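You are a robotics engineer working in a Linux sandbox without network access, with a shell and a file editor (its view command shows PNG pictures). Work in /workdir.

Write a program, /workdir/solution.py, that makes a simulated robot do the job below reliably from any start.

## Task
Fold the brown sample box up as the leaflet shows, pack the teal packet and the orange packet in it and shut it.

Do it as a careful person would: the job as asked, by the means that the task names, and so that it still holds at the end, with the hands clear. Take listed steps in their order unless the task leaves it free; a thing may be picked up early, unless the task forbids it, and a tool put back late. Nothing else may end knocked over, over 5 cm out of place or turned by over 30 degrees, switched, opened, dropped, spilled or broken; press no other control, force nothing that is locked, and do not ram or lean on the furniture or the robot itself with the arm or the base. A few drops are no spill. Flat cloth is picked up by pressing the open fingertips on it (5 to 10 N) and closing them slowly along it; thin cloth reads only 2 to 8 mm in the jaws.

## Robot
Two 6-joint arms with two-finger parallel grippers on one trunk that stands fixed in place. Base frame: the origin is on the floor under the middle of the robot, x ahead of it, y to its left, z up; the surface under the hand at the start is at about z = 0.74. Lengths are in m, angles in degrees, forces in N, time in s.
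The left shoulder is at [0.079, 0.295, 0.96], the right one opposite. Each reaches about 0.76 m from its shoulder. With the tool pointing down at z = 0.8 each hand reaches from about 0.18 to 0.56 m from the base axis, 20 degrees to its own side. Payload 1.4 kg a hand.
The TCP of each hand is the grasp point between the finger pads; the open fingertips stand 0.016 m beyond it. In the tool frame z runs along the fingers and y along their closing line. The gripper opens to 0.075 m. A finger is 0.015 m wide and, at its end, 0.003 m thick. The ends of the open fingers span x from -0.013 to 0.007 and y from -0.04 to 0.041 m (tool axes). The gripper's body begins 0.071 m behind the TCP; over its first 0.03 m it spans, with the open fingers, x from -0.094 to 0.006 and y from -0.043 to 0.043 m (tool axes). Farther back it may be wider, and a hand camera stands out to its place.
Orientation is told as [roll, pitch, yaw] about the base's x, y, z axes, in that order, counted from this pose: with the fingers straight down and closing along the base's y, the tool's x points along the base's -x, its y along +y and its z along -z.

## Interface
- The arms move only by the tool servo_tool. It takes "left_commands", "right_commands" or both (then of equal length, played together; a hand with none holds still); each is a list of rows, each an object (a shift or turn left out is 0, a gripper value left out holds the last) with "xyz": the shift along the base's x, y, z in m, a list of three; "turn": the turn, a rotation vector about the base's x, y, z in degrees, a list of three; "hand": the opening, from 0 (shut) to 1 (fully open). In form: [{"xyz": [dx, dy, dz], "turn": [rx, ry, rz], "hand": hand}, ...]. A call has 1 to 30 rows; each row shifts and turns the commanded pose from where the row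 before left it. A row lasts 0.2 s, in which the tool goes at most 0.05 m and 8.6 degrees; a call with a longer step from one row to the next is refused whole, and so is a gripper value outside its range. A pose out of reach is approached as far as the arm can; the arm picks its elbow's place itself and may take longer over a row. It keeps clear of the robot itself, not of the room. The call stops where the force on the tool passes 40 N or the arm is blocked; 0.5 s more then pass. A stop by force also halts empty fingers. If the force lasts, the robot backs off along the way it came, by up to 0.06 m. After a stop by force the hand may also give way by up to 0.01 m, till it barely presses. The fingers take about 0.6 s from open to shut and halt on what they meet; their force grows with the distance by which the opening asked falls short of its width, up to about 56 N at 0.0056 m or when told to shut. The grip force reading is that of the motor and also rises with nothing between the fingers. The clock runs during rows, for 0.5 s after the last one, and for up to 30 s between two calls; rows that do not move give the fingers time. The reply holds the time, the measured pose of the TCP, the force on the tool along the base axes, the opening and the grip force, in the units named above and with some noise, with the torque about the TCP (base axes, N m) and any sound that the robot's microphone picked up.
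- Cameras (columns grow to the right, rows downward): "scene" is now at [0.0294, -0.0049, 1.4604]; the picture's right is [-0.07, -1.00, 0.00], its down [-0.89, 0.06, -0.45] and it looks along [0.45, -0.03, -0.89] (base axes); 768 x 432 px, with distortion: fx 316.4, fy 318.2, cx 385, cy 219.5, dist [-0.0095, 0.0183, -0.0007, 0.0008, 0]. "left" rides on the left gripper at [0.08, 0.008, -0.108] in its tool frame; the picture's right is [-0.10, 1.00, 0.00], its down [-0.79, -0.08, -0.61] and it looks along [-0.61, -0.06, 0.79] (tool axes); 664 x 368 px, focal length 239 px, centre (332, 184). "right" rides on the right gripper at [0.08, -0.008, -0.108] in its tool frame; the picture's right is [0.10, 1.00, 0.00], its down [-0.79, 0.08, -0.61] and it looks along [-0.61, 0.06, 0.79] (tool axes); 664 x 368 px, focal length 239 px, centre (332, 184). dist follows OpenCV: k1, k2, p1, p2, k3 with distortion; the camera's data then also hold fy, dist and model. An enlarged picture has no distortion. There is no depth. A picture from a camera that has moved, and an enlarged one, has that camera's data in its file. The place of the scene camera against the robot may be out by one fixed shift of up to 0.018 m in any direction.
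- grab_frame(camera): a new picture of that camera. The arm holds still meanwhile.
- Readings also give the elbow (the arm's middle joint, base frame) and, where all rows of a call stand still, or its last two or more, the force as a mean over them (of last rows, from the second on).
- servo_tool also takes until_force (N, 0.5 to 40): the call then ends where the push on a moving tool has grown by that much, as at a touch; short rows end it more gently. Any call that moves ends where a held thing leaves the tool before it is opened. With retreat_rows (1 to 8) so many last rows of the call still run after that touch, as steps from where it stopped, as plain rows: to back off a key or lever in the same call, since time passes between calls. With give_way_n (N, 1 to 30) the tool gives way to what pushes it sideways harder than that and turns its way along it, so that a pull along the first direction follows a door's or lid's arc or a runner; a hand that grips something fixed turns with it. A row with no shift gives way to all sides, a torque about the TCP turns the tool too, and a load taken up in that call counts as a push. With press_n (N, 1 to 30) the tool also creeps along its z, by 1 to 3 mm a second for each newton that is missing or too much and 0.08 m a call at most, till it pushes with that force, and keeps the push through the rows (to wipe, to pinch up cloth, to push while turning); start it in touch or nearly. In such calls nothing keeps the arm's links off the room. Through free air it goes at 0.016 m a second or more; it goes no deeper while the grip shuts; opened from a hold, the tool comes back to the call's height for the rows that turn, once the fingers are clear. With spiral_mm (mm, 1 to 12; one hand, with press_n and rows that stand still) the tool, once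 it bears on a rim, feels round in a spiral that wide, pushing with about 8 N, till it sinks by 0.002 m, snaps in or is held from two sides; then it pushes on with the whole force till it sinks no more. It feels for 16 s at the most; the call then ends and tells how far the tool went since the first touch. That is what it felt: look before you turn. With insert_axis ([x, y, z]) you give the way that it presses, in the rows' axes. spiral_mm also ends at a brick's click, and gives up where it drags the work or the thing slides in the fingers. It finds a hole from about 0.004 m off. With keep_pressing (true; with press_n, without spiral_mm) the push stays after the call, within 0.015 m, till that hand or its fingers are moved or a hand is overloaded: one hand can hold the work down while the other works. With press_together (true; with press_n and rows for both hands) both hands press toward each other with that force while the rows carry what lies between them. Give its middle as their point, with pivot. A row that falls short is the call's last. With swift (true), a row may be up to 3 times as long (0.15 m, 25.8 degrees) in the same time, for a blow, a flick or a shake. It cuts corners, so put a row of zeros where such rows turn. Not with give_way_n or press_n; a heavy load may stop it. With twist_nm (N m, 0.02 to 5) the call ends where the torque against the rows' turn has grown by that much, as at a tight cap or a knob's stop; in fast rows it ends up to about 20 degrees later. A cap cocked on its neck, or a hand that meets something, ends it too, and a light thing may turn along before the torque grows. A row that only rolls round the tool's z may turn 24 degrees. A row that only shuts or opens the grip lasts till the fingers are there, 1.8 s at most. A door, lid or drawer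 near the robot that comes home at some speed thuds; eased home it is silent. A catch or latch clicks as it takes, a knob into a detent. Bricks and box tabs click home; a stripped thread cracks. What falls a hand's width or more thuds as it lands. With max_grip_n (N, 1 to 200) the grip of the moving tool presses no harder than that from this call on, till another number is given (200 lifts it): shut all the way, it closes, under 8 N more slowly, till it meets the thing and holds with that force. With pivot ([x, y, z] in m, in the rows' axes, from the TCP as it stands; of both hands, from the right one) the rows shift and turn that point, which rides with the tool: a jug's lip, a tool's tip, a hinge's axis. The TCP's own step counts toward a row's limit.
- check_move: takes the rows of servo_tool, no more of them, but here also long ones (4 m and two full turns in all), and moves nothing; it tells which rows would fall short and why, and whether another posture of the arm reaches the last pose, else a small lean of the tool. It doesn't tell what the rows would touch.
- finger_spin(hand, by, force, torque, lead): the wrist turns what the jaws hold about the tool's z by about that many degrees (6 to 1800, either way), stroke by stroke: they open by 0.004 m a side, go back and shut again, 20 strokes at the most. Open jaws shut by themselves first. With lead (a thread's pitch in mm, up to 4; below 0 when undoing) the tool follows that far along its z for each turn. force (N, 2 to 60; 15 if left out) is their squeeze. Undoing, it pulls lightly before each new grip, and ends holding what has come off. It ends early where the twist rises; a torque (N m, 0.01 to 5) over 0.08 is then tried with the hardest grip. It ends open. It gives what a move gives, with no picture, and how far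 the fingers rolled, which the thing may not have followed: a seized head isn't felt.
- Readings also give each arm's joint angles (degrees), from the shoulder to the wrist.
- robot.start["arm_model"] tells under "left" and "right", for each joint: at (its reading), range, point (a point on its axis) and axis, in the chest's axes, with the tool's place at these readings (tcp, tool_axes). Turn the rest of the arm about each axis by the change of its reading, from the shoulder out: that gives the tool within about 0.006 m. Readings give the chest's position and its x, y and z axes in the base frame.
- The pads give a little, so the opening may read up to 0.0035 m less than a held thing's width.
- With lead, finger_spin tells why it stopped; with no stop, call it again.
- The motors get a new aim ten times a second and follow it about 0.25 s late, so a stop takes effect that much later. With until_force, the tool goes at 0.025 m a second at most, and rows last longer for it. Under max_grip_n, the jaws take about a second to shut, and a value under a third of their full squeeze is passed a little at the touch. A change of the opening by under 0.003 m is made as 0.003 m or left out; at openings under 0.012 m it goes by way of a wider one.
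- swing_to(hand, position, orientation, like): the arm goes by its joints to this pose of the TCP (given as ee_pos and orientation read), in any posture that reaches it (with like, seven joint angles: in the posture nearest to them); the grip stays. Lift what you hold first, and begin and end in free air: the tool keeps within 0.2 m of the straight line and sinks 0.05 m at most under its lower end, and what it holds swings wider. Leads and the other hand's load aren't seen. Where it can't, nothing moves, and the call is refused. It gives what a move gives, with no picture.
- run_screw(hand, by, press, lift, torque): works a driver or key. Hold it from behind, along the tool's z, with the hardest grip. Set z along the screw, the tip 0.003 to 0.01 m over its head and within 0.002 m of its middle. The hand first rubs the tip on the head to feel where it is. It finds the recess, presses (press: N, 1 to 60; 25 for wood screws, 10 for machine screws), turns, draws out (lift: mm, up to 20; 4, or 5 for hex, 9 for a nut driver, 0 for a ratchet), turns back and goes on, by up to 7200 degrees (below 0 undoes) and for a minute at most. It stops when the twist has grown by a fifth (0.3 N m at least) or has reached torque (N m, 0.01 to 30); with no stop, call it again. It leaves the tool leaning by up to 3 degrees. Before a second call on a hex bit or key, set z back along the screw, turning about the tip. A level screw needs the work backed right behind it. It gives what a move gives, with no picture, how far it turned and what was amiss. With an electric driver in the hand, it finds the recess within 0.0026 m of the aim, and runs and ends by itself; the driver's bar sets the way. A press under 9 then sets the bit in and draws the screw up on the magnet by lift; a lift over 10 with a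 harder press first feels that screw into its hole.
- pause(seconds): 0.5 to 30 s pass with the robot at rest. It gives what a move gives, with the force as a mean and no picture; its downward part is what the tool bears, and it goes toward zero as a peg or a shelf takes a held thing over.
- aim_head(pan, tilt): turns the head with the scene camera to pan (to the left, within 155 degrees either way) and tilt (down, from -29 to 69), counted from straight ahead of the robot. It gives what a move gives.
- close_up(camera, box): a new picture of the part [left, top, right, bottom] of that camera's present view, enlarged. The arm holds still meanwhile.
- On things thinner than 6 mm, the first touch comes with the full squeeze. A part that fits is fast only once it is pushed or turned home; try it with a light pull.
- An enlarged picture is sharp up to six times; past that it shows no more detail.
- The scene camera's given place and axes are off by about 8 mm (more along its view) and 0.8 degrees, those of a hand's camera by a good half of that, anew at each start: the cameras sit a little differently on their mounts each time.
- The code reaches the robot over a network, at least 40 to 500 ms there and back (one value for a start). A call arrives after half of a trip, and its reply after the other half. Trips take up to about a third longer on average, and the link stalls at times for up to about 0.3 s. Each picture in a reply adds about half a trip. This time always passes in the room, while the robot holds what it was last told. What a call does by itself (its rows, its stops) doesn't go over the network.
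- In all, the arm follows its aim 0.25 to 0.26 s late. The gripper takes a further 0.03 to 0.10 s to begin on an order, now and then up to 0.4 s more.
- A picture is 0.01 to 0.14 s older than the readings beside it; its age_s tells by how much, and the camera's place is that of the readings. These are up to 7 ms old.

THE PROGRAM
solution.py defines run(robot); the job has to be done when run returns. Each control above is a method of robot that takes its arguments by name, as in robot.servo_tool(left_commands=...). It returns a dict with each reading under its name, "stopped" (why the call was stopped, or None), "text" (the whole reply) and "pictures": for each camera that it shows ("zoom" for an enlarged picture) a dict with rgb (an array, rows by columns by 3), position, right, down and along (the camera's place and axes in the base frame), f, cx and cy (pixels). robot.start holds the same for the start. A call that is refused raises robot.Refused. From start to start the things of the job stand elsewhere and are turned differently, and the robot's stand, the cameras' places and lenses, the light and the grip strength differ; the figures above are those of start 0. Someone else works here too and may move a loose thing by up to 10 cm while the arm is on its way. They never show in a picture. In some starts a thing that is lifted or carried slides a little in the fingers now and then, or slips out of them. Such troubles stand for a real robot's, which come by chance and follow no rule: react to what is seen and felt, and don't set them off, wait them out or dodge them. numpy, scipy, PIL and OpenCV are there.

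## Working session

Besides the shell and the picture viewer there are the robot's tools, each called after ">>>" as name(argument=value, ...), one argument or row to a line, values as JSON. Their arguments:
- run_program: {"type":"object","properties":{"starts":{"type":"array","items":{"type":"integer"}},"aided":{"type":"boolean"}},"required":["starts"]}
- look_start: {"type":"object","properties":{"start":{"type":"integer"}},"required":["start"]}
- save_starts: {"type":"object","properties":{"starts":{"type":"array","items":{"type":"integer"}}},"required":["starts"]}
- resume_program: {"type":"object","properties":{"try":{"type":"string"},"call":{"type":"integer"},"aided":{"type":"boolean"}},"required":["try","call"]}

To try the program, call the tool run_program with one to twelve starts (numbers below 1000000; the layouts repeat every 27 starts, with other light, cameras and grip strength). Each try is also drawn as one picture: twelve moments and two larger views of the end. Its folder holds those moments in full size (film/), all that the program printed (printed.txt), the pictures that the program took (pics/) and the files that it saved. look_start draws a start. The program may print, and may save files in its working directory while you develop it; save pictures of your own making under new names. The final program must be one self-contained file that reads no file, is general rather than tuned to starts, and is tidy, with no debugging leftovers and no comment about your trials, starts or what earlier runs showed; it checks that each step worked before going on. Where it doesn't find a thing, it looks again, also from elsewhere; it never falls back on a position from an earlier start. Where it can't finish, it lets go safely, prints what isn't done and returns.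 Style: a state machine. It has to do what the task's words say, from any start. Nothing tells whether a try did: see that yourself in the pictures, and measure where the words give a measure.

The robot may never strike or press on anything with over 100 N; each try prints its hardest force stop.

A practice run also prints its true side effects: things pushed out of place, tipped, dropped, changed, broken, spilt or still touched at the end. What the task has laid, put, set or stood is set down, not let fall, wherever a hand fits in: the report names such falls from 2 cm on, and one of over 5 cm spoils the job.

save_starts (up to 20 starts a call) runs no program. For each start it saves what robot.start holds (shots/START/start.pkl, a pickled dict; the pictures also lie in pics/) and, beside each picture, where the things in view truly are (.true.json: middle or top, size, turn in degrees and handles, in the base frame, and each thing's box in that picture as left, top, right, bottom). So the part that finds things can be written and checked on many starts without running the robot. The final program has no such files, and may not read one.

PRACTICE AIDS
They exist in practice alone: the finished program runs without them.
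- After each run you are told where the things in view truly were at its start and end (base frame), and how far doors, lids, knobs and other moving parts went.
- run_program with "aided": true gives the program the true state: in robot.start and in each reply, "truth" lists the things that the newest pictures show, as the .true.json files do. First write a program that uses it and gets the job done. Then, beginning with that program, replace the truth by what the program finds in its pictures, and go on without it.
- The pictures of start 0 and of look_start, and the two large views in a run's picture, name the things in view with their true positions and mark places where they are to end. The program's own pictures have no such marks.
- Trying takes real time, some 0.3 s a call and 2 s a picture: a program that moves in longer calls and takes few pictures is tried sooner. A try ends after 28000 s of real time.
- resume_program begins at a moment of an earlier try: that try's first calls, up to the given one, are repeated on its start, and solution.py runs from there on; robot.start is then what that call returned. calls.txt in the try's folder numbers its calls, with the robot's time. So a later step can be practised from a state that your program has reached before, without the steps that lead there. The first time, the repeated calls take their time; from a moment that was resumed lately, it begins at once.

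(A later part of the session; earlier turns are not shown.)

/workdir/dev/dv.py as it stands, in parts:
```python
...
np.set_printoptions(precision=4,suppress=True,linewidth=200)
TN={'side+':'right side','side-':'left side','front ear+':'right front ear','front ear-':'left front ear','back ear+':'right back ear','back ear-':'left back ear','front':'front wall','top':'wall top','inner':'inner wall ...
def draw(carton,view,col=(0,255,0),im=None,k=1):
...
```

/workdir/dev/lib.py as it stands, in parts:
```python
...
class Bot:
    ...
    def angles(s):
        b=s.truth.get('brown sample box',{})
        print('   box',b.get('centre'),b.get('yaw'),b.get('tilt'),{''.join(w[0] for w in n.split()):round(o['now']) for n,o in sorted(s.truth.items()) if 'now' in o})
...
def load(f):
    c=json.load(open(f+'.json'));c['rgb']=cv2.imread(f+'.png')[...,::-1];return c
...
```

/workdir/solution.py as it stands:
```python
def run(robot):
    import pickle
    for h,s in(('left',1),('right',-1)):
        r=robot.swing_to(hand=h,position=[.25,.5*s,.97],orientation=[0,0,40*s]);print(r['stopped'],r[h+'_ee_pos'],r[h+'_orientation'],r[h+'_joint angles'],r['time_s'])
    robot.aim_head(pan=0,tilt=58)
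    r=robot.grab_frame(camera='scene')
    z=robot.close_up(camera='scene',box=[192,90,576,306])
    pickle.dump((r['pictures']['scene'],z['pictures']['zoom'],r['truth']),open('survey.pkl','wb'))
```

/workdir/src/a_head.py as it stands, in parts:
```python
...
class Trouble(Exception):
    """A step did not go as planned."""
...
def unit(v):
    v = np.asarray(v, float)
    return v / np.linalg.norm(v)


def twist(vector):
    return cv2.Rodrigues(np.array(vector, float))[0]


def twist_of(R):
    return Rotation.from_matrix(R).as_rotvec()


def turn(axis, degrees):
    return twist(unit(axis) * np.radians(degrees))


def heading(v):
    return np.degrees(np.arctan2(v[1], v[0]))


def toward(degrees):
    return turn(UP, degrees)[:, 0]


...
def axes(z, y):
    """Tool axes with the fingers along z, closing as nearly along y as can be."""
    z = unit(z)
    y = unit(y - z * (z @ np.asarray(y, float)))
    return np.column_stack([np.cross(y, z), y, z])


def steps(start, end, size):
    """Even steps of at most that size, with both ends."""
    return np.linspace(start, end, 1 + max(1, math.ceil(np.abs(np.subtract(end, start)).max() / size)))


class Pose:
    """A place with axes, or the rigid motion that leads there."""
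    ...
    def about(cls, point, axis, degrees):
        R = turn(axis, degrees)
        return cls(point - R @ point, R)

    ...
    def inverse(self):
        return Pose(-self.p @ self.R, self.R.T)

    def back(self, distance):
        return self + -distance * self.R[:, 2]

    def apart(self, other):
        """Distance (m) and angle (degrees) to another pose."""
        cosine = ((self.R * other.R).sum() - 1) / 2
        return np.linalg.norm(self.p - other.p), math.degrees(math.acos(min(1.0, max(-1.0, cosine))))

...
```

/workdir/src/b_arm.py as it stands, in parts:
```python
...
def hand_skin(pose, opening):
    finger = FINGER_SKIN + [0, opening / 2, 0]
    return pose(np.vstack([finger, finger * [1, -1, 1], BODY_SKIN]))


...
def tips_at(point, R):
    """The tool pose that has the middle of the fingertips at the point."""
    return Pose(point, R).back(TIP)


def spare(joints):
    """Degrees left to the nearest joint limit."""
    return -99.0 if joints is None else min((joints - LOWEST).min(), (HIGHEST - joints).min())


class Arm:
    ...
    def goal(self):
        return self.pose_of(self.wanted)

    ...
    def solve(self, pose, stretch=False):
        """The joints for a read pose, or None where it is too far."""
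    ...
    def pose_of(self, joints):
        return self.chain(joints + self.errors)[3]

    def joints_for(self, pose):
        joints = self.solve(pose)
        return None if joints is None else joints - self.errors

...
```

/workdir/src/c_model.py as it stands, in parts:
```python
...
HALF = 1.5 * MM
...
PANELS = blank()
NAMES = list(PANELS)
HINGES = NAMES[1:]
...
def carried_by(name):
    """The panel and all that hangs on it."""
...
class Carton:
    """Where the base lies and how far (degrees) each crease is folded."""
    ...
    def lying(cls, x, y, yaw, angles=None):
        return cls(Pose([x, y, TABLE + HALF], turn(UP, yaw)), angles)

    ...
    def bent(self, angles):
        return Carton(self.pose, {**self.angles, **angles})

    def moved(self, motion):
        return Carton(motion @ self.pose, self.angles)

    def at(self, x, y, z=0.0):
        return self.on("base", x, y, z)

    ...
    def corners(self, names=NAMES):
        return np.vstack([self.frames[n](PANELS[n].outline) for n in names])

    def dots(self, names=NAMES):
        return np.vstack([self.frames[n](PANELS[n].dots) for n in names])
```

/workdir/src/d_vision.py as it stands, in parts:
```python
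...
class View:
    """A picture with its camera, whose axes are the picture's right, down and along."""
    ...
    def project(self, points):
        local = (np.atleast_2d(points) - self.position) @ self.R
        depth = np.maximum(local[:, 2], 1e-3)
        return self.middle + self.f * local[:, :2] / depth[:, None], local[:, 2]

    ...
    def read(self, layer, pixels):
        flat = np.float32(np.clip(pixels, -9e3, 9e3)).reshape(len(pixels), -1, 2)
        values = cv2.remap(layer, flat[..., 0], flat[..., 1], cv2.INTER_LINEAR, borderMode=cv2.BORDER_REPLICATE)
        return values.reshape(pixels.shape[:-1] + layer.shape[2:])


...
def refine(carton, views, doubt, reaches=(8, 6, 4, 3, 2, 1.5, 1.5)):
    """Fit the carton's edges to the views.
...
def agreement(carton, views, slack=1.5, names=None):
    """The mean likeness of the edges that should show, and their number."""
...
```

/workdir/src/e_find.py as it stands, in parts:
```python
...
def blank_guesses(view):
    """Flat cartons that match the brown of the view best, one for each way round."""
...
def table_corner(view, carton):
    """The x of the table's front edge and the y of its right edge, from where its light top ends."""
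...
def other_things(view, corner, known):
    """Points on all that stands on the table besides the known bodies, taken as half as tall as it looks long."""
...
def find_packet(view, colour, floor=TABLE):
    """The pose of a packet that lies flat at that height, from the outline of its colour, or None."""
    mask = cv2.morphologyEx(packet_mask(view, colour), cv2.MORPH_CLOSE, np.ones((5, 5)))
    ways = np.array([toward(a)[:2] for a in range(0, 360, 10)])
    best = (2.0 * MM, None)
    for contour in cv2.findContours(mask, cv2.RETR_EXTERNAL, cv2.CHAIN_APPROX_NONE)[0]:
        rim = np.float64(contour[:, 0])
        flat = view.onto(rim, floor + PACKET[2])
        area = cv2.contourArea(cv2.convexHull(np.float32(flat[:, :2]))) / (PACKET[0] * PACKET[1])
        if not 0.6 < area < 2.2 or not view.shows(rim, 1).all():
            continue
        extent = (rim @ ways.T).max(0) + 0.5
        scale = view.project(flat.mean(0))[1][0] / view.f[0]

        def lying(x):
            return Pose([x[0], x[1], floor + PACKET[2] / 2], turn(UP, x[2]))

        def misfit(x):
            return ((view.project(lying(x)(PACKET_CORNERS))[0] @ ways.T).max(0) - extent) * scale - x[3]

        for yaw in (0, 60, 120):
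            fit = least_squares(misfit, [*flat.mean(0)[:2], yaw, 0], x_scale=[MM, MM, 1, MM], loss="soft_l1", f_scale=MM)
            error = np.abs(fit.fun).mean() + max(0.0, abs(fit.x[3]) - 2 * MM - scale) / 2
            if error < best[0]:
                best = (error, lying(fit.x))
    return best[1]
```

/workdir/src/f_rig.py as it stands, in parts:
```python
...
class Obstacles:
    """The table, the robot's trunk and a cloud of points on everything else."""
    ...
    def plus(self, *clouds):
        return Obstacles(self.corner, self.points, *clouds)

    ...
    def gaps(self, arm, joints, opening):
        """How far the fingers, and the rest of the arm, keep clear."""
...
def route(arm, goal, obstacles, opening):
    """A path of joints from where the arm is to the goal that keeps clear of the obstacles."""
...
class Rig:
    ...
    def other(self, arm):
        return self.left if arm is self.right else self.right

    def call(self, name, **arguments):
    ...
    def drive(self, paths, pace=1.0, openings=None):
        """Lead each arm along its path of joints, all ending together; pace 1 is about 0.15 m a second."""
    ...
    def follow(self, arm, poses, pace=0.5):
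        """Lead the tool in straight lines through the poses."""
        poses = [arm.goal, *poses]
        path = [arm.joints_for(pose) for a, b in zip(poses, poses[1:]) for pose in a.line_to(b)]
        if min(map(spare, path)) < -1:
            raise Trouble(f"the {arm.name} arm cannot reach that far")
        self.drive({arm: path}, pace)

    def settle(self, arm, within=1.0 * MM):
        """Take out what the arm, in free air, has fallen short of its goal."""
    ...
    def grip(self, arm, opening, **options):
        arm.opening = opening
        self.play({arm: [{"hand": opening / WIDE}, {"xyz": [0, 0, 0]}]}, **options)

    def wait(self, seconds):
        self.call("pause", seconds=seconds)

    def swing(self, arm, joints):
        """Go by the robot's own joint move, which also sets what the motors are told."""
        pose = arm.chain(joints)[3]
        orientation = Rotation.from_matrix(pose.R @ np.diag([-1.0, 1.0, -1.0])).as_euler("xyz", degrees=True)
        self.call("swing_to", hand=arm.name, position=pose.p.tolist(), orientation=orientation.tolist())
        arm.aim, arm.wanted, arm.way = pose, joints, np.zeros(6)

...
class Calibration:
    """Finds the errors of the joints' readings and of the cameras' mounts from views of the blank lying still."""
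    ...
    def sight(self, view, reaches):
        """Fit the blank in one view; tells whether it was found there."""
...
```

```bash
cd /workdir; python - <<'E'
s=open('/workdir/src/c_model.py').read()
s=s.rstrip('\n')+'''

    def tilted(self, raised, degrees):
        """Tipped about the base's rim so that the part toward raised (flat x, y) rises."""
        way = self.pose.R @ unit([*raised, 0])
        rim = self.corners(["base"])
        return self.moved(Pose.about(rim[(rim @ way).argmin()], np.cross(way, UP), degrees))
'''
open('/workdir/src/c_model.py','w').write(s)
E
cat > src/g_plan.py <<'E'


# ---------------------------------------------------------------- choosing grips

PINCHED = 3 * MM
AJAR = 26 * MM
RUN_UP = 0.045


class Pinch:
    """The fingers on both faces of a panel, with their tips out (mm) from its crease and along it from its middle.

    They point at the crease but for the lean (degrees); flip tells which way round the hand is.
    """

    def __init__(self, arm, name, out, along, lean, flip):
        panel = PANELS[name]
        self.arm, self.name, self.choice = arm, name, (out, along, lean, flip)
        pointing = panel.axis * math.sin(math.radians(lean)) - panel.outward * math.cos(math.radians(lean))
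        self.local = tips_at(panel.pivot + (panel.outward * out + panel.axis * along) * MM, axes(pointing, flip * UP))

    def on(self, carton):
        return carton.frames[self.name] @ self.local

    def clear_of(self, carton):
        """The points of the carton that these fingers must not touch."""
        flat = [n for n in carried_by(self.name) if n == self.name or abs(carton.angles[n]) < 12]
        return carton.dots([n for n in NAMES if n not in flat])


def pinches(arm, name, outs, alongs, leans):
    return [Pinch(arm, name, *choice) for choice in itertools.product(outs, alongs, leans, (1, -1))]


def ease(arm, stages, floor=-9.0):
    """How safely (1 or more is ample, 0 is at a limit) the arm passes stages of pose, opening and obstacles.

    The rating is given up once it falls under the floor.
    """
    score, path = 2.0, []
    for pose, _, _ in stages:
        path.append(arm.joints_for(pose))
        score = min(score, spare(path[-1]) / 8)
        if score <= floor:
            return score
    for joints, (_, opening, obstacles) in zip(path, stages):
        fingers, body = obstacles.gaps(arm, joints, opening)
        score = min(score, (fingers - HALF) / 0.004, (body - HALF) / 0.012)
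        if score <= floor:
            break
    return score


def easiest(options, rate, enough=1.2):
    """The first option rated as enough, or else the best one, with its rating."""
    best, top = None, -1.0
    for option in options:
        score = rate(option, top)
        if score > top:
            best, top = option, score
            if top >= enough:
                break
    return best, top


def best_pinch(options, standing, cartons, obstacles, enough=1.2):
    """The easiest pinch that is taken on the standing carton and then leads it through the cartons."""
    before = obstacles.plus(standing.dots())
    during = [obstacles.plus(options[0].clear_of(carton)) for carton in cartons]

    def rate(pinch, floor):
        first = pinch.on(cartons[0])
        stages = [(pinch.on(carton), PINCHED, rest) for carton, rest in zip(cartons, during)][::-1]
        return ease(pinch.arm, stages + [(first, AJAR, before), (first.back(RUN_UP), AJAR, before)], floor)

    return easiest(options, rate, enough)
E
sed -i 's#\[a-f\]_#[a-g]_#' dev/dv.py
cat >> dev/dv.py <<'E'
st0=pickle.load(open('/workdir/shots/0/start.pkl','rb'));L,Rt=Arm('left',st0),Arm('right',st0)
def bodies(arm,pose,w=PINCHED):
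    q=arm.joints_for(pose);a=Arm(arm.name,st0);a.joints=q;a.pose=pose;a.width=w;return np.vstack(a.bodies())
def fmt(r): return '   --    ' if r[0] is None else f'{r[1]:5.2f} '+str(r[0].choice).replace(' ','')
E
cat > /tmp/x1.py <<'E'
exec(open('/workdir/dev/dv.py').read())
# first side at the table's edge, carried to a station and overbent
for ey in(-.128,-.228,-.328):
  for x in(.34,.40):
    for yaw in(-100,-90,-80,-70):
        ob=Obstacles((.2,ey));row=[]
        for a0 in(0,12,25):
            c=Carton.lying(x,ey+.0715+.004,yaw)
            cs=[c.bent({'side+':a}) for a in np.linspace(a0,147,7)]
            row.append(fmt(best_pinch(pinches(Rt,'side+',[23],[-25,0,25],range(-60,61,10)),c,cs,ob,9)).ljust(26))
        print(ey,x,yaw,*row)
E
time OMP_NUM_THREADS=1 python /tmp/x1.py
```

```text
-0.128 0.34 -100    --                         --                         --                     
-0.128 0.34 -90    --                       0.43 (23,25,-20,1)           --                     
-0.128 0.34 -80    --                       0.43 (23,25,-10,1)           --                     
-0.128 0.34 -70    --                       0.43 (23,25,-10,1)           --                     
-0.128 0.4 -100    --                         --                         --                     
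-0.128 0.4 -90    --                       0.30 (23,-25,-30,1)          --                     
-0.128 0.4 -80    --                       0.43 (23,0,-20,1)            --                     
-0.128 0.4 -70 -0.59 (23,-25,-30,1)        0.43 (23,0,-20,1)            --                     
-0.228 0.34 -100 -0.42 (23,0,-20,1)          0.43 (23,0,-10,1)            --                     
-0.228 0.34 -90 -0.59 (23,25,-20,1)         0.43 (23,-25,-10,1)          --                     
-0.228 0.34 -80 -0.17 (23,25,-40,1)         0.43 (23,25,-20,1)           --                     
-0.228 0.34 -70    --                       0.43 (23,0,-30,1)            --                     
-0.228 0.4 -100    --                       0.43 (23,25,-20,1)           --                     
-0.228 0.4 -90    --                       0.43 (23,0,-20,1)            --                     
-0.228 0.4 -80    --                       0.43 (23,25,-20,1)           --                     
-0.228 0.4 -70    --                       0.27 (23,-25,-30,1)          --                     
-0.328 0.34 -100    --                       0.43 (23,-25,-20,1)          --                     
-0.328 0.34 -90    --                       0.43 (23,0,-30,1)            --                     
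-0.328 0.34 -80    --                       0.08 (23,-25,-40,1)          --                     
-0.328 0.34 -70    --                         --                         --                     
-0.328 0.4 -100    --                       0.43 (23,0,-20,1)            --                     
-0.328 0.4 -90    --                       0.43 (23,0,-30,1)            --                     
-0.328 0.4 -80    --                       0.13 (23,25,-40,1)           --                     
-0.328 0.4 -70    --                      -1.00 (23,-25,-50,1)          --                     
real	0m3.172s
user	0m2.703s
sys	0m0.201s
```

```bash
cd /workdir; cat >> dev/dv.py <<'E'
def cyl(x,y,r=.028,h=.055): return np.array([[x+r*np.cos(a),y+r*np.sin(a),TABLE+z] for a in np.arange(0,6.28,.5) for z in(.01,.03,h)])
E
cat > /tmp/x2.py <<'E'
exec(open('/workdir/dev/dv.py').read())
ob=Obstacles((.15,-.33),cyl(.45,.21),cyl(.5,.21),cyl(.55,.16),cyl(.4,.26))
print('second side')
for x in(.33,.39):
  for y in(-.04,-.08,-.12):
    for yaw in(-115,-100,-85):
        row=[]
        for t in(15,25):
            c=Carton.lying(x,y,yaw,{'side+':88});p=c.tilted((-1,0),t)
            r=best_pinch(pinches(Rt,'side+',[23],[0],range(-60,61,10)),p,[p,c],ob,9)
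            cs=[c.tilted((-1,0),t*max(0,1-a/40)).bent({'side-':a}) for a in (8,25,40,70,100,125,147)]
            l=best_pinch(pinches(L,'side-',[23],[-25,0,25],range(-60,61,10)),p,cs,ob,9)
            row+=[fmt(r).ljust(22),fmt(l).ljust(22)]
        print(x,y,yaw,*row)
print('ears (worker only)')
up={'side+':88,'side-':88}
for name in('front ear+','back ear+','front ear-','back ear-'):
  for arm in(Rt,L):
    row=[]
    for yaw in(-120,-105,-90,-75,-60):
        c=Carton.lying(.37,-.04,yaw,up)
        sg=np.sign(PANELS[name].axis[0]*PANELS[name].pivot[0])
        row.append(fmt(best_pinch(pinches(arm,name,[40],[3*sg],[-sg*b for b in(90,80,70,100)]),c,[c.bent({name:a}) for a in np.linspace(0,150,6)],ob,9)).replace('np.float64','').ljust(30))
    print(name,arm.name,*row)
E
time OMP_NUM_THREADS=1 python /tmp/x2.py
```

```text
second side
0.33 -0.04 -115  2.00 (23,0,0,1)       -0.43 (23,25,20,-1)     2.00 (23,0,10,1)      -0.43 (23,25,20,-1)   
0.33 -0.04 -100  2.00 (23,0,-10,1)     -0.43 (23,25,30,-1)     2.00 (23,0,0,1)       -0.43 (23,25,40,-1)   
0.33 -0.04 -85  2.00 (23,0,-20,1)        --                   2.00 (23,0,-20,1)        --                 
0.33 -0.08 -115  2.00 (23,0,0,1)       -0.43 (23,-25,40,-1)    2.00 (23,0,10,1)      -0.43 (23,-25,40,-1)  
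0.33 -0.08 -100  2.00 (23,0,-10,1)        --                   2.00 (23,0,0,1)       -0.43 (23,0,40,-1)    
0.33 -0.08 -85  2.00 (23,0,-20,1)        --                   2.00 (23,0,-20,1)        --                 
0.33 -0.12 -115  2.00 (23,0,0,1)       -0.43 (23,-25,30,-1)    2.00 (23,0,10,1)      -0.43 (23,-25,30,-1)  
0.33 -0.12 -100  2.00 (23,0,-10,1)        --                   2.00 (23,0,0,1)          --                 
0.33 -0.12 -85  2.00 (23,0,-20,1)        --                   2.00 (23,0,-20,1)        --                 
0.39 -0.04 -115  2.00 (23,0,-20,1)     -0.91 (23,-25,20,-1)    2.00 (23,0,-20,1)     -0.43 (23,-25,30,-1)  
0.39 -0.04 -100  2.00 (23,0,-30,1)     -0.43 (23,0,40,-1)      2.00 (23,0,-30,1)     -0.43 (23,0,40,-1)    
0.39 -0.04 -85  2.00 (23,0,-30,1)        --                   2.00 (23,0,-30,1)        --                 
0.39 -0.08 -115  2.00 (23,0,-20,1)     -0.43 (23,-25,30,-1)    2.00 (23,0,-20,1)     -0.43 (23,-25,30,-1)  
0.39 -0.08 -100  2.00 (23,0,-30,1)     -0.43 (23,0,40,-1)      2.00 (23,0,-30,1)     -0.43 (23,-25,40,-1)  
0.39 -0.08 -85  2.00 (23,0,-30,1)        --                   2.00 (23,0,-30,1)        --                 
0.39 -0.12 -115  2.00 (23,0,-20,1)     -0.43 (23,25,40,-1)     2.00 (23,0,-20,1)     -0.43 (23,25,40,-1)   
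0.39 -0.12 -100  2.00 (23,0,-30,1)        --                   2.00 (23,0,-30,1)        --                 
0.39 -0.12 -85  2.00 (23,0,-30,1)        --                   2.00 (23,0,-30,1)        --                 
ears (worker only)
front ear+ right  0.64 (40,(-3.0),(100.0),-1)    0.56 (40,(-3.0),(90.0),-1)       --                             --                             --                         
front ear+ left -0.51 (40,(-3.0),(90.0),1)     -0.51 (40,(-3.0),(90.0),1)      0.02 (40,(-3.0),(80.0),1)      0.02 (40,(-3.0),(80.0),1)        --                         
back ear+ right  1.34 (40,(3.0),(-80.0),1)      1.34 (40,(3.0),(-80.0),1)      0.63 (40,(3.0),(-90.0),1)        --                             --                         
back ear+ left    --                             --                             --                             --                             --                         
front ear- right  0.82 (40,(3.0),(-70.0),-1)     0.02 (40,(3.0),(-80.0),-1)     0.02 (40,(3.0),(-80.0),-1)    -0.51 (40,(3.0),(-90.0),-1)    -0.98 (40,(3.0),(-90.0),-1)   
front ear- left    --                             --                           0.02 (40,(3.0),(-80.0),1)      0.64 (40,(3.0),(-100.0),1)     0.64 (40,(3.0),(-100.0),1)   
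back ear- right -0.51 (40,(-3.0),(90.0),1)     -0.86 (40,(-3.0),(90.0),1)        --                             --                             --                         
back ear- left    --                          -0.83 (40,(-3.0),(100.0),-1)    0.64 (40,(-3.0),(100.0),-1)    0.85 (40,(-3.0),(90.0),-1)     0.85 (40,(-3.0),(90.0),-1)   
real	0m1.909s
user	0m1.777s
sys	0m0.084s
```

```bash
cd /workdir; cat > src/h_work.py <<'E'


# ---------------------------------------------------------------- skills

CAMERA_IN_TOOL = np.array([0.08, 0.0, -0.108])
SIGHT_IN_TOOL = unit([-0.3, 0.0, 0.95])
PARKED = np.array([45.0, 10.0, 95.0, 74.0, 0.0, 5.0])
LEAN_ON = 8 * MM
PRESS_ON = 16 * MM


class Bench:
    """What is known of the table and the things on it, and the skills that work with them."""

    def __init__(self, robot):
        self.rig = Rig(robot)
        self.left, self.right = self.rig.arms
        self.rng = np.random.default_rng(0)
        self.carton = None
        self.corner = (0.0, -1.0)
        self.things = np.zeros((0, 3))
        self.packets = {}
        self.overview = None

    def surroundings(self, arm=None, but=None):
        """All but the carton, this arm and the packet named."""
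        clouds = [pose(PACKET_DOTS) for colour, pose in self.packets.items() if colour != but]
        if arm is not None:
            clouds += self.rig.other(arm).bodies()
        return Obstacles(self.corner, self.things, *clouds)

    def obstacles(self, arm):
        return self.surroundings(arm).plus(self.carton.dots())

    def travel(self, arm, goal, opening=None, obstacles=None):
        """Go through free air to a pose or to joints."""
        joints = arm.joints_for(goal) if isinstance(goal, Pose) else goal
        if spare(joints) < 0:
            raise Trouble(f"the {arm.name} arm cannot reach there")
        opening = arm.opening if opening is None else opening
        path = route(arm, joints, obstacles or self.obstacles(arm), max(opening, arm.opening))
        self.rig.drive({arm: path}, openings={arm: opening})

    def park(self, arm):
        self.travel(arm, PARKED * [arm.side, 1, 1, 1, 1, arm.side], WIDE)

    def lookouts(self, arm, target, obstacles, gap, count, far=0.27):
        """Joints from which the hand's camera has the target in plain sight."""
        found = []
        for _ in range(200 * count):
            R = axes(turn(toward(self.rng.uniform(0, 360)), self.rng.uniform(0, 60)) @ -UP,
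                     toward(self.rng.uniform(0, 360)))
            joints = arm.joints_for(Pose(target - R @ (SIGHT_IN_TOOL * self.rng.uniform(0.18, far) + CAMERA_IN_TOOL), R))
            if spare(joints) > 6 and (R @ SIGHT_IN_TOOL)[2] < -0.55 and obstacles.gap(arm, joints, WIDE) > gap:
                found.append(joints)
                if len(found) == count:
                    break
        return found

    def stand_by(self, arm):
        """Take the hand to its own side of the carton, where its camera looks at it."""
        middle = self.carton.at(0, 0, 25)
        options = self.lookouts(arm, middle, self.obstacles(arm), 0.03, 60, far=0.33)

        def cost(joints):
            beside = (arm.side * (hand_skin(arm.pose_of(joints), WIDE) - middle)[:, 1]).min()
            return 3000 * max(0.0, 0.12 - beside) + np.abs(joints - arm.wanted).max()

        if options:
            self.travel(arm, min(options, key=cost), WIDE)
        else:
            self.park(arm)

    def close_view(self, points):
        """An enlarged picture of these points from the scene camera."""
        pixels = self.overview.project(points)[0]
        middle, size = (pixels.max(0) + pixels.min(0)) / 2, self.overview.size
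        half = min(max(((np.ptp(pixels, axis=0) + 30) / size).max(), 0.2), 1.0) * size / 2
        middle = np.clip(middle, half, size - half)
        return self.rig.view("scene", [*(middle - half), *(middle + half)])

    def look(self, **doubt):
        """Measure the carton anew."""
        views = [self.close_view(self.carton.corners())] + [self.rig.view(arm.name) for arm in self.rig.arms]
        self.carton = self.measure(views, doubt)

    def measure(self, views, doubt):
        return refine(self.carton, views, {"shift": (0.02, 0.02, 0), "turn": (0, 0, 8), **doubt}, (16, 10, 6, 4, 3, 2, 1.5))[0]

    def take(self, pinch, carton):
        """Close the fingers on a panel that stands as in this carton."""
        arm, pose = pinch.arm, pinch.on(carton)
        self.travel(arm, pose.back(RUN_UP), AJAR)
        self.rig.settle(arm, 2 * MM)
        self.rig.follow(arm, [pose])
        self.rig.settle(arm)
        self.rig.grip(arm, 0.0, max_grip_n=200)
        if not 1 * MM < arm.width < 5 * MM:
            raise Trouble(f"the {arm.name} fingers did not close on the {pinch.name}")

    def lead(self, pinch, cartons, press=LEAN_ON, pace=0.6):
        """Bring the pinched panel through the cartons, leaning on the table."""
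        self.rig.follow(pinch.arm, [pinch.on(carton) + -press * UP for carton in cartons], pace)
        self.carton = cartons[-1]

    def let_go(self, arm):
        self.rig.grip(arm, AJAR)
        self.rig.follow(arm, [arm.goal.back(RUN_UP)])

    def slide(self, target):
        """Press the flat blank with both open fingertips and push it toward the target, or part of the way."""
        arm, start = self.right, self.carton
        obstacles = self.surroundings(arm)
        spots = [tips_at(np.array([0, y, 3]) * MM, turn(UP, spin) @ turn([0, 1, 0], lean) @ axes(-UP, [0, 1, 0]))
                 for y in (40, 10, -20) for lean in (0, 15, -15, 30, -30) for spin in range(0, 360, 15)]
        for share in (1.0, 0.5, 0.25):
            cartons = between(start, target, share)
            spot, score = easiest(spots, lambda spot, floor: ease(
                arm, [(c.pose @ spot + 0.01 * UP, WIDE, obstacles) for c in cartons]
                + [(c.pose @ spot + 0.04 * UP, WIDE, obstacles) for c in (cartons[0], cartons[-1])], floor), 1.0)
            if score > 0.6:
                break
        else:
            raise Trouble("the blank is out of reach")
        self.travel(arm, start.pose @ spot + 0.035 * UP, WIDE)
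        self.rig.follow(arm, [start.pose @ spot + 0.008 * UP])
        self.rig.settle(arm, 2 * MM)
        self.rig.follow(arm, [start.pose @ spot + -PRESS_ON * UP], 0.2)
        self.rig.follow(arm, [c.pose @ spot + -PRESS_ON * UP for c in cartons], 0.4)
        self.carton = start.moved(arm.pose @ spot.inverse() @ start.pose.inverse())
        self.carton = Carton.lying(*self.carton.pose.p[:2], self.carton.yaw, start.angles)
        self.rig.follow(arm, [Pose(arm.pose.p + 0.04 * UP, arm.goal.R)])


def between(start, end, share=1.0, size=20.0):
    """Cartons along the way from one to another, some millimetres or degrees apart."""
    spin = twist_of(end.pose.R @ start.pose.R.T)
    a, b = (np.array(list(carton.angles.values())) for carton in (start, end))
    distance, angle = start.pose.apart(end.pose)
    span = max(distance / MM / 2, angle, np.abs(b - a).max(), 1.0)
    return [Carton(Pose(start.pose.p + (end.pose.p - start.pose.p) * t, twist(spin * t) @ start.pose.R),
                   dict(zip(HINGES, a + (b - a) * t))) for t in steps(0, share, size / span)]


def through(cartons, size=20.0):
    return cartons[:1] + [c for a, b in zip(cartons, cartons[1:]) for c in between(a, b, size=size)[1:]]
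E
python - <<'E'
s=open('/workdir/src/h_work.py').read()
s=s.replace("for carton in cartons], pace)","for carton in through(cartons, 8)], pace)")
open('/workdir/src/h_work.py','w').write(s)
s=open('/workdir/src/g_plan.py').read()
s=s.replace('''    before = obstacles.plus(standing.dots())
''','''    before, cartons = obstacles.plus(standing.dots()), through(cartons, 25)
''')
i=open('/workdir/src/h_work.py').read()
k=i.index('\n\ndef between(')
open('/workdir/src/h_work.py','w').write(i[:k])
open('/workdir/src/c_model.py','a').write(i[k:])
open('/workdir/src/g_plan.py','w').write(s)
E
cat > src/i_job.py <<'E'


# ---------------------------------------------------------------- the job

STATION = (0.38, -0.05)
OVERBENT = 147.0
DWELL = 20.0


class Job(Bench):
    """The state machine. Each state does one step, checks it and returns the next state."""

    def survey(self):
        for arm in self.rig.arms:
            self.rig.swing(arm, PARKED * [arm.side, 1, 1, 1, 1, arm.side])
        for pan, tilt in ((0, 58), (-20, 52), (20, 52)):
            self.rig.call("aim_head", pan=pan, tilt=tilt)
            self.overview = self.rig.view("scene")
            guesses = blank_guesses(self.overview)
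            view = self.close_view(np.vstack([guess.corners() for guess in guesses]))
            fits = [refine(guess, [view], {"shift": (0.02, 0.02, 0), "turn": (0, 0, 5)})[0] for guess in guesses]
            self.carton = max(fits, key=lambda fit: agreement(fit, [view])[0])
            if agreement(self.carton, [view])[0] > 0.2:
                self.take_stock()
                return self.calibrate
        raise Trouble("the blank is not to be seen")

    def take_stock(self):
        """Find the table's edges, the packets and the other things in the overview."""
        self.corner = table_corner(self.overview, self.carton)
        view = self.close_view([[x, y, TABLE] for x in (0.22, 0.75) for y in (-0.15, 0.42)])
        found = {colour: find_packet(view, colour) or find_packet(self.overview, colour) for colour in COLOURS}
        self.packets = {colour: pose for colour, pose in found.items() if pose}
        known = [self.carton.corners([name]) for name in NAMES] + [p(PACKET_CORNERS) for p in self.packets.values()]
        self.things = other_things(self.overview, self.corner, known)

    def calibrate(self):
        calibration = Calibration(self.rig, self.carton)
        calibration.sight(self.close_view(self.carton.corners()), (8, 6, 4, 3, 2, 1.5))
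        for arm in self.rig.arms:
            obstacles = self.obstacles(arm).plus(self.carton.dots() + 0.02 * UP)
            options = [joints for far in (0.25, 0.33) for y in (-40, 30, 90)
                       for joints in self.lookouts(arm, self.carton.at(0, y), obstacles, 0.025, 40, far)]
            chosen = options[:1]
            while len(chosen) < 9:
                chosen.append(max(options, key=lambda q: min(np.linalg.norm((q - c)[3:] * [1, 1, 0.6]) for c in chosen)))
            for joints in sorted(chosen, key=lambda q: q[5]):
                self.travel(arm, joints, WIDE, obstacles)
                calibration.sight(self.rig.view(arm.name), (28, 20, 14, 10, 7, 5, 3, 2, 1.5))
                calibration.solve()
            self.park(arm)
        for view in list(calibration.sightings):
            calibration.sight(view, (8, 6, 4, 3, 2, 1.5))
        calibration.solve()
        self.note("calibration", calibration)
        self.carton = calibration.carton
        self.overview = self.rig.view("scene")
        self.take_stock()
        return self.first_side

    def first_side(self):
        """Slide the right side over the table's edge, where it can be pinched, and fold it."""
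        name = "side+"
        x = max(self.corner[0] + 0.085, 0.37)
        at_edge = Carton.lying(x, self.corner[1] + 0.075, -90, self.carton.angles)
        station = Carton.lying(*STATION, -100, self.carton.angles)
        for _ in range(6):
            start = self.carton.bent({name: 12})
            plan = [start, start.bent({name: 70}), station.bent({name: 90}), station.bent({name: OVERBENT})]
            pinch, score = best_pinch(pinches(self.right, name, [23], [0, -20, 20], range(-50, 31, 10)),
                                      self.carton, plan, self.surroundings(self.right))
            self.note("first side", score, pinch and pinch.choice)
            if score > 0.25 and self.carton.at(0, 0)[1] > self.corner[1] + 0.05:
                break
            self.slide(at_edge)
            self.stand_by(self.right)
            self.look()
        else:
            raise Trouble("the blank would not slide to the table's edge")
        self.take(pinch, start)
        self.lead(pinch, plan)
        self.rig.wait(DWELL)
        self.note("overbent")
        self.lead(pinch, [self.carton, self.carton.bent({name: 88})])
        self.held = pinch
        return self.second_side

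    def second_side(self):
        """Tip the blank by the side that is held, so that the other hand can pinch the other side."""
        name, flat = "side-", self.carton
        raised = flat.tilted((-1, 0), 22)
        self.lead(self.held, [flat, raised], press=2 * MM)
        self.stand_by(self.left)
        self.look(**{"side+": 8})
        raised = self.carton
        flat = Carton.lying(*flat.pose.p[:2], flat.yaw, raised.angles)
        plan = [raised.bent({name: 6}), flat.bent({name: 50}), flat.bent({name: OVERBENT})]
        pinch, score = best_pinch(pinches(self.left, name, [23], [0, -20, 20], range(-30, 61, 10)),
                                  raised, plan, self.surroundings())
        self.note("second side", score, pinch and pinch.choice)
        self.take(pinch, plan[0])
        self.let_go(self.right)
        self.stand_by(self.right)
        self.lead(pinch, plan)
        self.rig.wait(DWELL)
        self.note("overbent")
        self.lead(pinch, [self.carton, self.carton.bent({name: 88})])
        self.let_go(self.left)
        self.stand_by(self.left)
        self.look(**{"side+": 8, "side-": 8})
        return None

    def note(self, *what):
        pass


def run(robot):
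    state = Job(robot).survey
    while state:
        state = state()
E
cat > dev/harness.py <<'E'


# ======================= dev harness
import pickle, sys, types, base64, zlib, traceback, io, time
np.set_printoptions(precision=3, suppress=True, linewidth=220)
TN={'side+':'right side','side-':'left side','front ear+':'right front ear','front ear-':'left front ear','back ear+':'right back ear','back ear-':'left back ear','front':'front wall','top':'wall top','inner':'inner wall','back':'back wall','lid':'lid','flap':'lid flap','wing+':'right lid wing','wing-':'left lid wing'}
SHORT={n:''.join(w[0] for w in n.rstrip('+-').split())+(n[-1] if n[-1] in '+-' else '') for n in HINGES};SHORT['flap']='fl'
_m=types.ModuleType('sol');sys.modules['sol']=_m
for _k,_v in list(globals().items()):
    if isinstance(_v,type) and _v.__module__==Pose.__module__ and _k!='Pose': _v.__module__='sol';setattr(_m,_k,_v)
Pose.__module__='sol';_m.Pose=Pose
def _getstate(v): return {k:x for k,x in v.__dict__.items() if k not in('tint','card','layers')}
def _setstate(v,d):
    v.__dict__.update(d)
    pic={'rgb':v.rgb,'right':v.R[:,0],'down':v.R[:,1],'along':v.R[:,2],'position':v.position,'f':v.f[0],'fy':v.f[1],'cx':v.middle[0]+.5,'cy':v.middle[1]+.5}
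    w=View(pic,v.grey);v.tint,v.card,v.layers=w.tint,w.card,w.layers
View.__getstate__=_getstate;View.__setstate__=_setstate
class Spy:
    def __init__(s,robot,n=0,truth=None):
        s.robot,s.n,s.truth,s.start,s.Refused=robot,n,truth or {},robot.start,robot.Refused;s.fresh=set();s.last=robot.start;s.see(robot.start)
    def see(s,r):
        if 'truth' in r: s.fresh=set()
        for o in r.get('truth',[]): k=o['name'].replace('brown sample box ','');s.truth[k]=o;s.fresh.add(k)
    def __getattr__(s,name):
        def f(**a):
            r=getattr(s.robot,name)(**a);s.n+=1;s.see(r)
            if 'left_ee_pos' in r: s.last=r
            extra=[l for l in r['text'].split('\n') if any(w in l.lower() for w in('sound','click','thud','reach','short','stop','heard'))]
            if r['stopped'] or extra: print('   !!',s.n,name,r['stopped'],extra)
            return r
        return f
def true_carton(spy,guess):
    T=spy.truth
    if 'brown sample box' not in T: return guess
    ang={n:T[t]['now'] if t in T else guess.angles[n] for n,t in TN.items()}
    b=T['brown sample box'];A=[np.zeros(3)];B=[np.array(b['centre'])];a=[];bb=[]
    for n in('side+','side-','front','back'):
        if TN[n] in spy.fresh:
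            o=T[TN[n]];A.append(PANELS[n].pivot);B.append(np.array(o['pivot']));a.append(PANELS[n].axis*.08);bb.append(np.array(o['axis'])*.08)
    if len(A)<3: return Carton.lying(*b['centre'][:2],b['yaw'],ang)
    A,B=np.array(A),np.array(B)
    R=Rotation.align_vectors(np.vstack([B-B.mean(0),bb]),np.vstack([A-A.mean(0),a]))[0].as_matrix()
    p=B.mean(0)-R@A.mean(0)
    if b['tilt']<.7 and p[2]<.7425: return Carton.lying(*p[:2],heading(R[:,0]),ang)
    return Carton(Pose(p,R),ang)
def tell(c): return f"({c.pose.p[0]:.3f},{c.pose.p[1]:.3f},{c.pose.p[2]:.3f}) yaw {c.yaw:.1f} tilt {np.degrees(np.arccos(min(1,c.pose.R[2,2]))):.1f} "+' '.join(f'{SHORT[n]}={a:.0f}' for n,a in c.angles.items() if abs(a)>.7)
def _note(job,*what):
    spy=job.rig.robot
    if what[0]=='calibration':
        c=what[1];v=c.state*c.DOUBT
        print('  cal',len(c.sightings),'L',v[:6].round(1),(v[6:9]*1e3).round(1),'R',v[12:18].round(1),(v[18:21]*1e3).round(1),'head',(v[24:27]*1e3).round(1),'miss',np.linalg.norm(c.misfit(c.state)[33:].reshape(-1,6),axis=1).round(1))
        what=('cal blank',tell(c.carton))
    print(f" [{spy.n} t={spy.last['time_s']:.0f}]",*what,'| T',tell(true_carton(spy,job.carton)) if spy.truth and job.carton else '')
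Job.note=_note
def hands(job):
    for a in job.rig.arms:
        print('    ',a.name[0],'err',((a.pose.p-a.goal.p)*1e3).round(1),np.degrees(twist_of(a.pose.R@a.goal.R.T)).round(1),'w',a.width,'F',job.rig.robot.last[a.name+'_contact_force'])
_measure=Job.measure
def measure(job,views,*a,**k):
    spy=job.rig.robot;t=true_carton(spy,job.carton)
    pickle.dump((views,job.carton,a,k,t,set(spy.fresh)),open(f'obs_{spy.n:04d}.pkl','wb'))
    if USE_TRUTH:
        print(f' [{spy.n}] look: expected',tell(job.carton),'\n        truth   ',tell(t));return t
    c=_measure(job,views,*a,**k)
    print(f' [{spy.n}] look: seen ',tell(c),'\n        truth',tell(t) if spy.truth else '');return c
Job.measure=measure
_cal=Calibration.__init__
def cal_init(s,rig,carton):
    if USE_TRUTH:
        T=rig.robot.truth['brown sample box'];carton=TRUE0[0];s.DOUBT=np.r_[s.DOUBT[:30],.0005,.0005,.2]
    _cal(s,rig,carton)
Calibration.__init__=cal_init
TRUE0=[None]
def save(job,label):
    spy=job.rig.robot;job.rig.robot=None;ov=job.overview
    if ov is not None:
        job.overview=types.SimpleNamespace(**{k:getattr(ov,k) for k in('camera','position','R','f','middle','size')})
    pickle.dump((job,label,spy.n,spy.truth),open(f'ck_{spy.n:04d}_{label}.pkl','wb'));job.rig.robot=spy;job.overview=ov
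    print(f"=== {spy.n} t={spy.last['time_s']:.0f} {label}")
def load(robot):
    job,label,n,truth=pickle.loads(zlib.decompress(base64.b64decode(RESUME)));job.rig.robot=Spy(robot,n,truth)
    ov=View.__new__(View);ov.__dict__.update(job.overview.__dict__);job.overview=ov
    return job,label
def run(robot):
    if RESUME: job,label=load(robot);state=getattr(job,GOTO or label)
    else:
        job=Job(Spy(robot));state=job.survey
        if USE_TRUTH: TRUE0[0]=true_carton(job.rig.robot,Carton.lying(0,0,0))
    try:
        while state:
            state=state()
            save(job,state.__name__ if state else 'end')
            if state and state.__name__==STOP: break
    except Exception:
        traceback.print_exc(file=sys.stdout);hands(job)
E
cat > dev/build.py <<'E'
#!/usr/bin/env python3
"""build.py [final] [truth] [ck=FILE] [goto=STATE] [stop=STATE] [x=EXTRA.py]"""
import sys,glob,base64,zlib
a=dict((x.split('=')+[True])[:2] for x in sys.argv[1:])
s=''.join(open(f).read() for f in sorted(glob.glob('/workdir/src/*.py')))
if 'final' not in a:
    r=base64.b64encode(zlib.compress(open(glob.glob(a['ck'])[0],'rb').read())).decode() if 'ck' in a else None
    s+=f"\nUSE_TRUTH={'truth' in a}\nRESUME={r!r}\nGOTO={a.get('goto')!r}\nSTOP={a.get('stop')!r}\n"+open('/workdir/dev/harness.py').read()
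    if 'x' in a: s+='\n'+open(a['x']).read()
compile(s,'solution.py','exec');open('/workdir/solution.py','w').write(s)
E
chmod +x dev/build.py; dev/build.py truth; df -h /workdir | tail -1
```

```text
/dev/vda        252G  2.0G   80G   3% /
```

>>> run_program(
  starts=[0],
  aided=true,
)

```text
start 0: the program ran to its end; ended at 224 s after 108 calls; force stops 0; side effects: none; picture: runs/024_start0/film.png
truly, at the start (base frame, m): brown sample box middle [0.386, -0.034, 0.741], turned -114.0 degrees; teal packet middle [0.317, 0.179, 0.749], turned -1.0 degrees; brown sample box inside top [0.388, -0.035, 0.743], turned -114.0 degrees; orange packet middle [0.532, 0.175, 0.749], turned -48.0 degrees; brown sample box right side middle [0.348, -0.122, 0.741], turned to -0.0 degrees (shut 90.0, open 0.0); brown sample box right front ear middle [0.268, -0.086, 0.741], turned to -0.0 degrees (shut 90.0, open 0.0); spool of white cord middle [0.45, 0.31, 0.763], turned 180.0 degrees; brown sample box front wall middle [0.308, 0.0, 0.741], turned to -0.0 degrees (shut 90.0, open 0.0); brown sample box wall top middle [0.283, 0.011, 0.741], turned to -0.0 degrees (shut 90.0, open 0.0); brown sample box right back ear middle [0.426, -0.156, 0.741], turned to 0.0 degrees (shut 90.0, open 0.0); brown sample box inner wall middle [0.258, 0.022, 0.741], turned to 0.0 degrees (shut 90.0, open 0.0); brown sample box left front ear middle [0.345, 0.088, 0.741], turned to -0.0 degrees (shut 90.0, open 0.0); brown sample box back wall middle [0.465, -0.069, 0.741], turned to -0.0 degrees (shut 90.0, open 0.0); brown sample box left side middle [0.425, 0.053, 0.741], turned to -0.0 degrees (shut 90.0, open 0.0); brown sample box left back ear middle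 [0.503, 0.019, 0.741], turned to 0.0 degrees (shut 90.0, open 0.0); brown sample box right lid wing middle [0.507, -0.18, 0.741], turned to 0.0 degrees (shut 90.0, open 0.0)
truly, at the end (base frame, m): brown sample box middle [0.386, -0.085, 0.742], turned -111.0 degrees; teal packet middle [0.317, 0.179, 0.749], turned -1.0 degrees; brown sample box inside top [0.388, -0.086, 0.743], turned -111.0 degrees; orange packet middle [0.532, 0.175, 0.749], turned -48.0 degrees; brown sample box right back ear middle [0.432, -0.205, 0.742], turned to 0.0 degrees (shut 90.0, open 0.0); brown sample box right side middle [0.352, -0.175, 0.742], turned to 0.0 degrees (shut 90.0, open 0.0); brown sample box right lid wing middle [0.514, -0.225, 0.741], turned to 0.0 degrees (shut 90.0, open 0.0); brown sample box back wall middle [0.467, -0.116, 0.742], turned to -0.0 degrees (shut 90.0, open 0.0); brown sample box right front ear middle [0.271, -0.144, 0.742], turned to 0.0 degrees (shut 90.0, open 0.0); brown sample box lid middle [0.542, -0.144, 0.741], turned to 0.0 degrees (shut 90.0, open 0.0); brown sample box front wall middle [0.306, -0.055, 0.742], turned to 0.0 degrees (shut 90.0, open 0.0); brown sample box wall top middle [0.281, -0.045, 0.742], turned to 0.0 degrees (shut 90.0, open 0.0); brown sample box left back ear middle [0.5, -0.026, 0.742], turned to 0.0 degrees (shut 90.0, open 0.0); brown sample box lid flap middle [0.613, -0.171, 0.741], turned to -0.0 degrees (shut 90.0, open 0.0); brown sample box left side middle [0.42, 0.004, 0.742], turned to 0.0 degrees (shut 90.0, open 0.0); brown sample box left lid wing middle [0.574, -0.066, 0.742], turned to 0.0 degrees (shut 90.0, open 0.0)
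truly, parts that move: brown sample box right side turns from 90 (shut) to 0 (open) degrees: -0 at the start, -0 to -0 on the way, 0 at the end; brown sample box right front ear turns from 90 (shut) to 0 (open) degrees: -0 at the start, -0 to -0 on the way, 0 at the end; brown sample box front wall turns from 90 (shut) to 0 (open) degrees: -0 at the start, -0 to -0 on the way, 0 at the end; brown sample box wall top turns from 90 (shut) to 0 (open) degrees: -0 at the start, -0 to -0 on the way, 0 at the end; brown sample box right back ear turns from 90 (shut) to 0 (open) degrees: 0 at the start, 0 to 0 on the way, 0 at the end; brown sample box inner wall turns from 90 (shut) to 0 (open) degrees: 0 at the start, 0 to 0 on the way, -0 at the end; brown sample box left front ear turns from 90 (shut) to 0 (open) degrees: -0 at the start, -0 to -0 on the way, 0 at the end; brown sample box back wall turns from 90 (shut) to 0 (open) degrees: -0 at the start, -0 to -0 on the way, -0 at the end
=== 6 t=5 calibrate
  cal 19 L [ 0.5 -0.4  1.2 -0.1  0.4 -0.9] [ 2.5 -2.3 -2.3] R [-0.8  0.5 -1.2  3.   0.1 -4.6] [-0.5 -3.6 10.5] head [ -7.4  14.6 -16.9] miss [1.  2.  2.7 4.5 2.6 3.2 2.2 1.8 2.4 2.7 5.9 3.6 4.5 4.1 5.4 3.9 6.2 3.4 3. ]
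 [46 t=120] cal blank (0.384,-0.035,0.741) yaw -114.1 tilt 0.0  | T (0.386,-0.034,0.741) yaw -114.0 tilt 0.0 
=== 48 t=120 first_side
 [48 t=120] first side -1.0 None | T (0.386,-0.034,0.741) yaw -114.0 tilt 0.0 
 [57] look: expected (0.376,-0.084,0.741) yaw -90.2 tilt 0.0  
        truth    (0.389,-0.064,0.741) yaw -112.0 tilt 0.0 
 [57 t=140] first side -1.0 None | T (0.389,-0.064,0.741) yaw -112.0 tilt 0.0 
 [69] look: expected (0.378,-0.085,0.741) yaw -90.7 tilt 0.0  
        truth    (0.387,-0.077,0.741) yaw -111.6 tilt 0.0 
 [69 t=160] first side -1.0 None | T (0.387,-0.077,0.741) yaw -111.6 tilt 0.0 
 [79] look: expected (0.378,-0.091,0.741) yaw -90.9 tilt 0.0  
        truth    (0.387,-0.081,0.741) yaw -111.2 tilt 0.0 
 [79 t=176] first side -1.0 None | T (0.387,-0.081,0.741) yaw -111.2 tilt 0.0 
 [88] look: expected (0.381,-0.090,0.741) yaw -90.8 tilt 0.0  
        truth    (0.387,-0.084,0.741) yaw -111.0 tilt 0.0 
 [88 t=191] first side -1.0 None | T (0.387,-0.084,0.741) yaw -111.0 tilt 0.0 
 [99] look: expected (0.378,-0.090,0.741) yaw -90.5 tilt 0.0  
        truth    (0.386,-0.085,0.741) yaw -111.0 tilt 0.0 
 [99 t=207] first side -1.0 None | T (0.386,-0.085,0.741) yaw -111.0 tilt 0.0 
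 [108] look: expected (0.380,-0.093,0.741) yaw -90.9 tilt 0.0  
        truth    (0.386,-0.085,0.741) yaw -111.0 tilt 0.0 
Traceback (most recent call last):
  File "solution.py", line 1412, in run
    state=state()
  File "solution.py", line 1275, in first_side
    raise Trouble("the blank would not slide to the table's edge")
sol.Trouble: the blank would not slide to the table's edge
     l err [-1.9 -1.4 -1.3] [ 0.2 -0.5  0.3] w 0.0749 F [0.5, 0.5, 0.6]
     r err [-0.3 -1.6  2.2] [-0.1 -0.8  0.4] w 0.0749 F [7.2, -4.6, -2.4]
```

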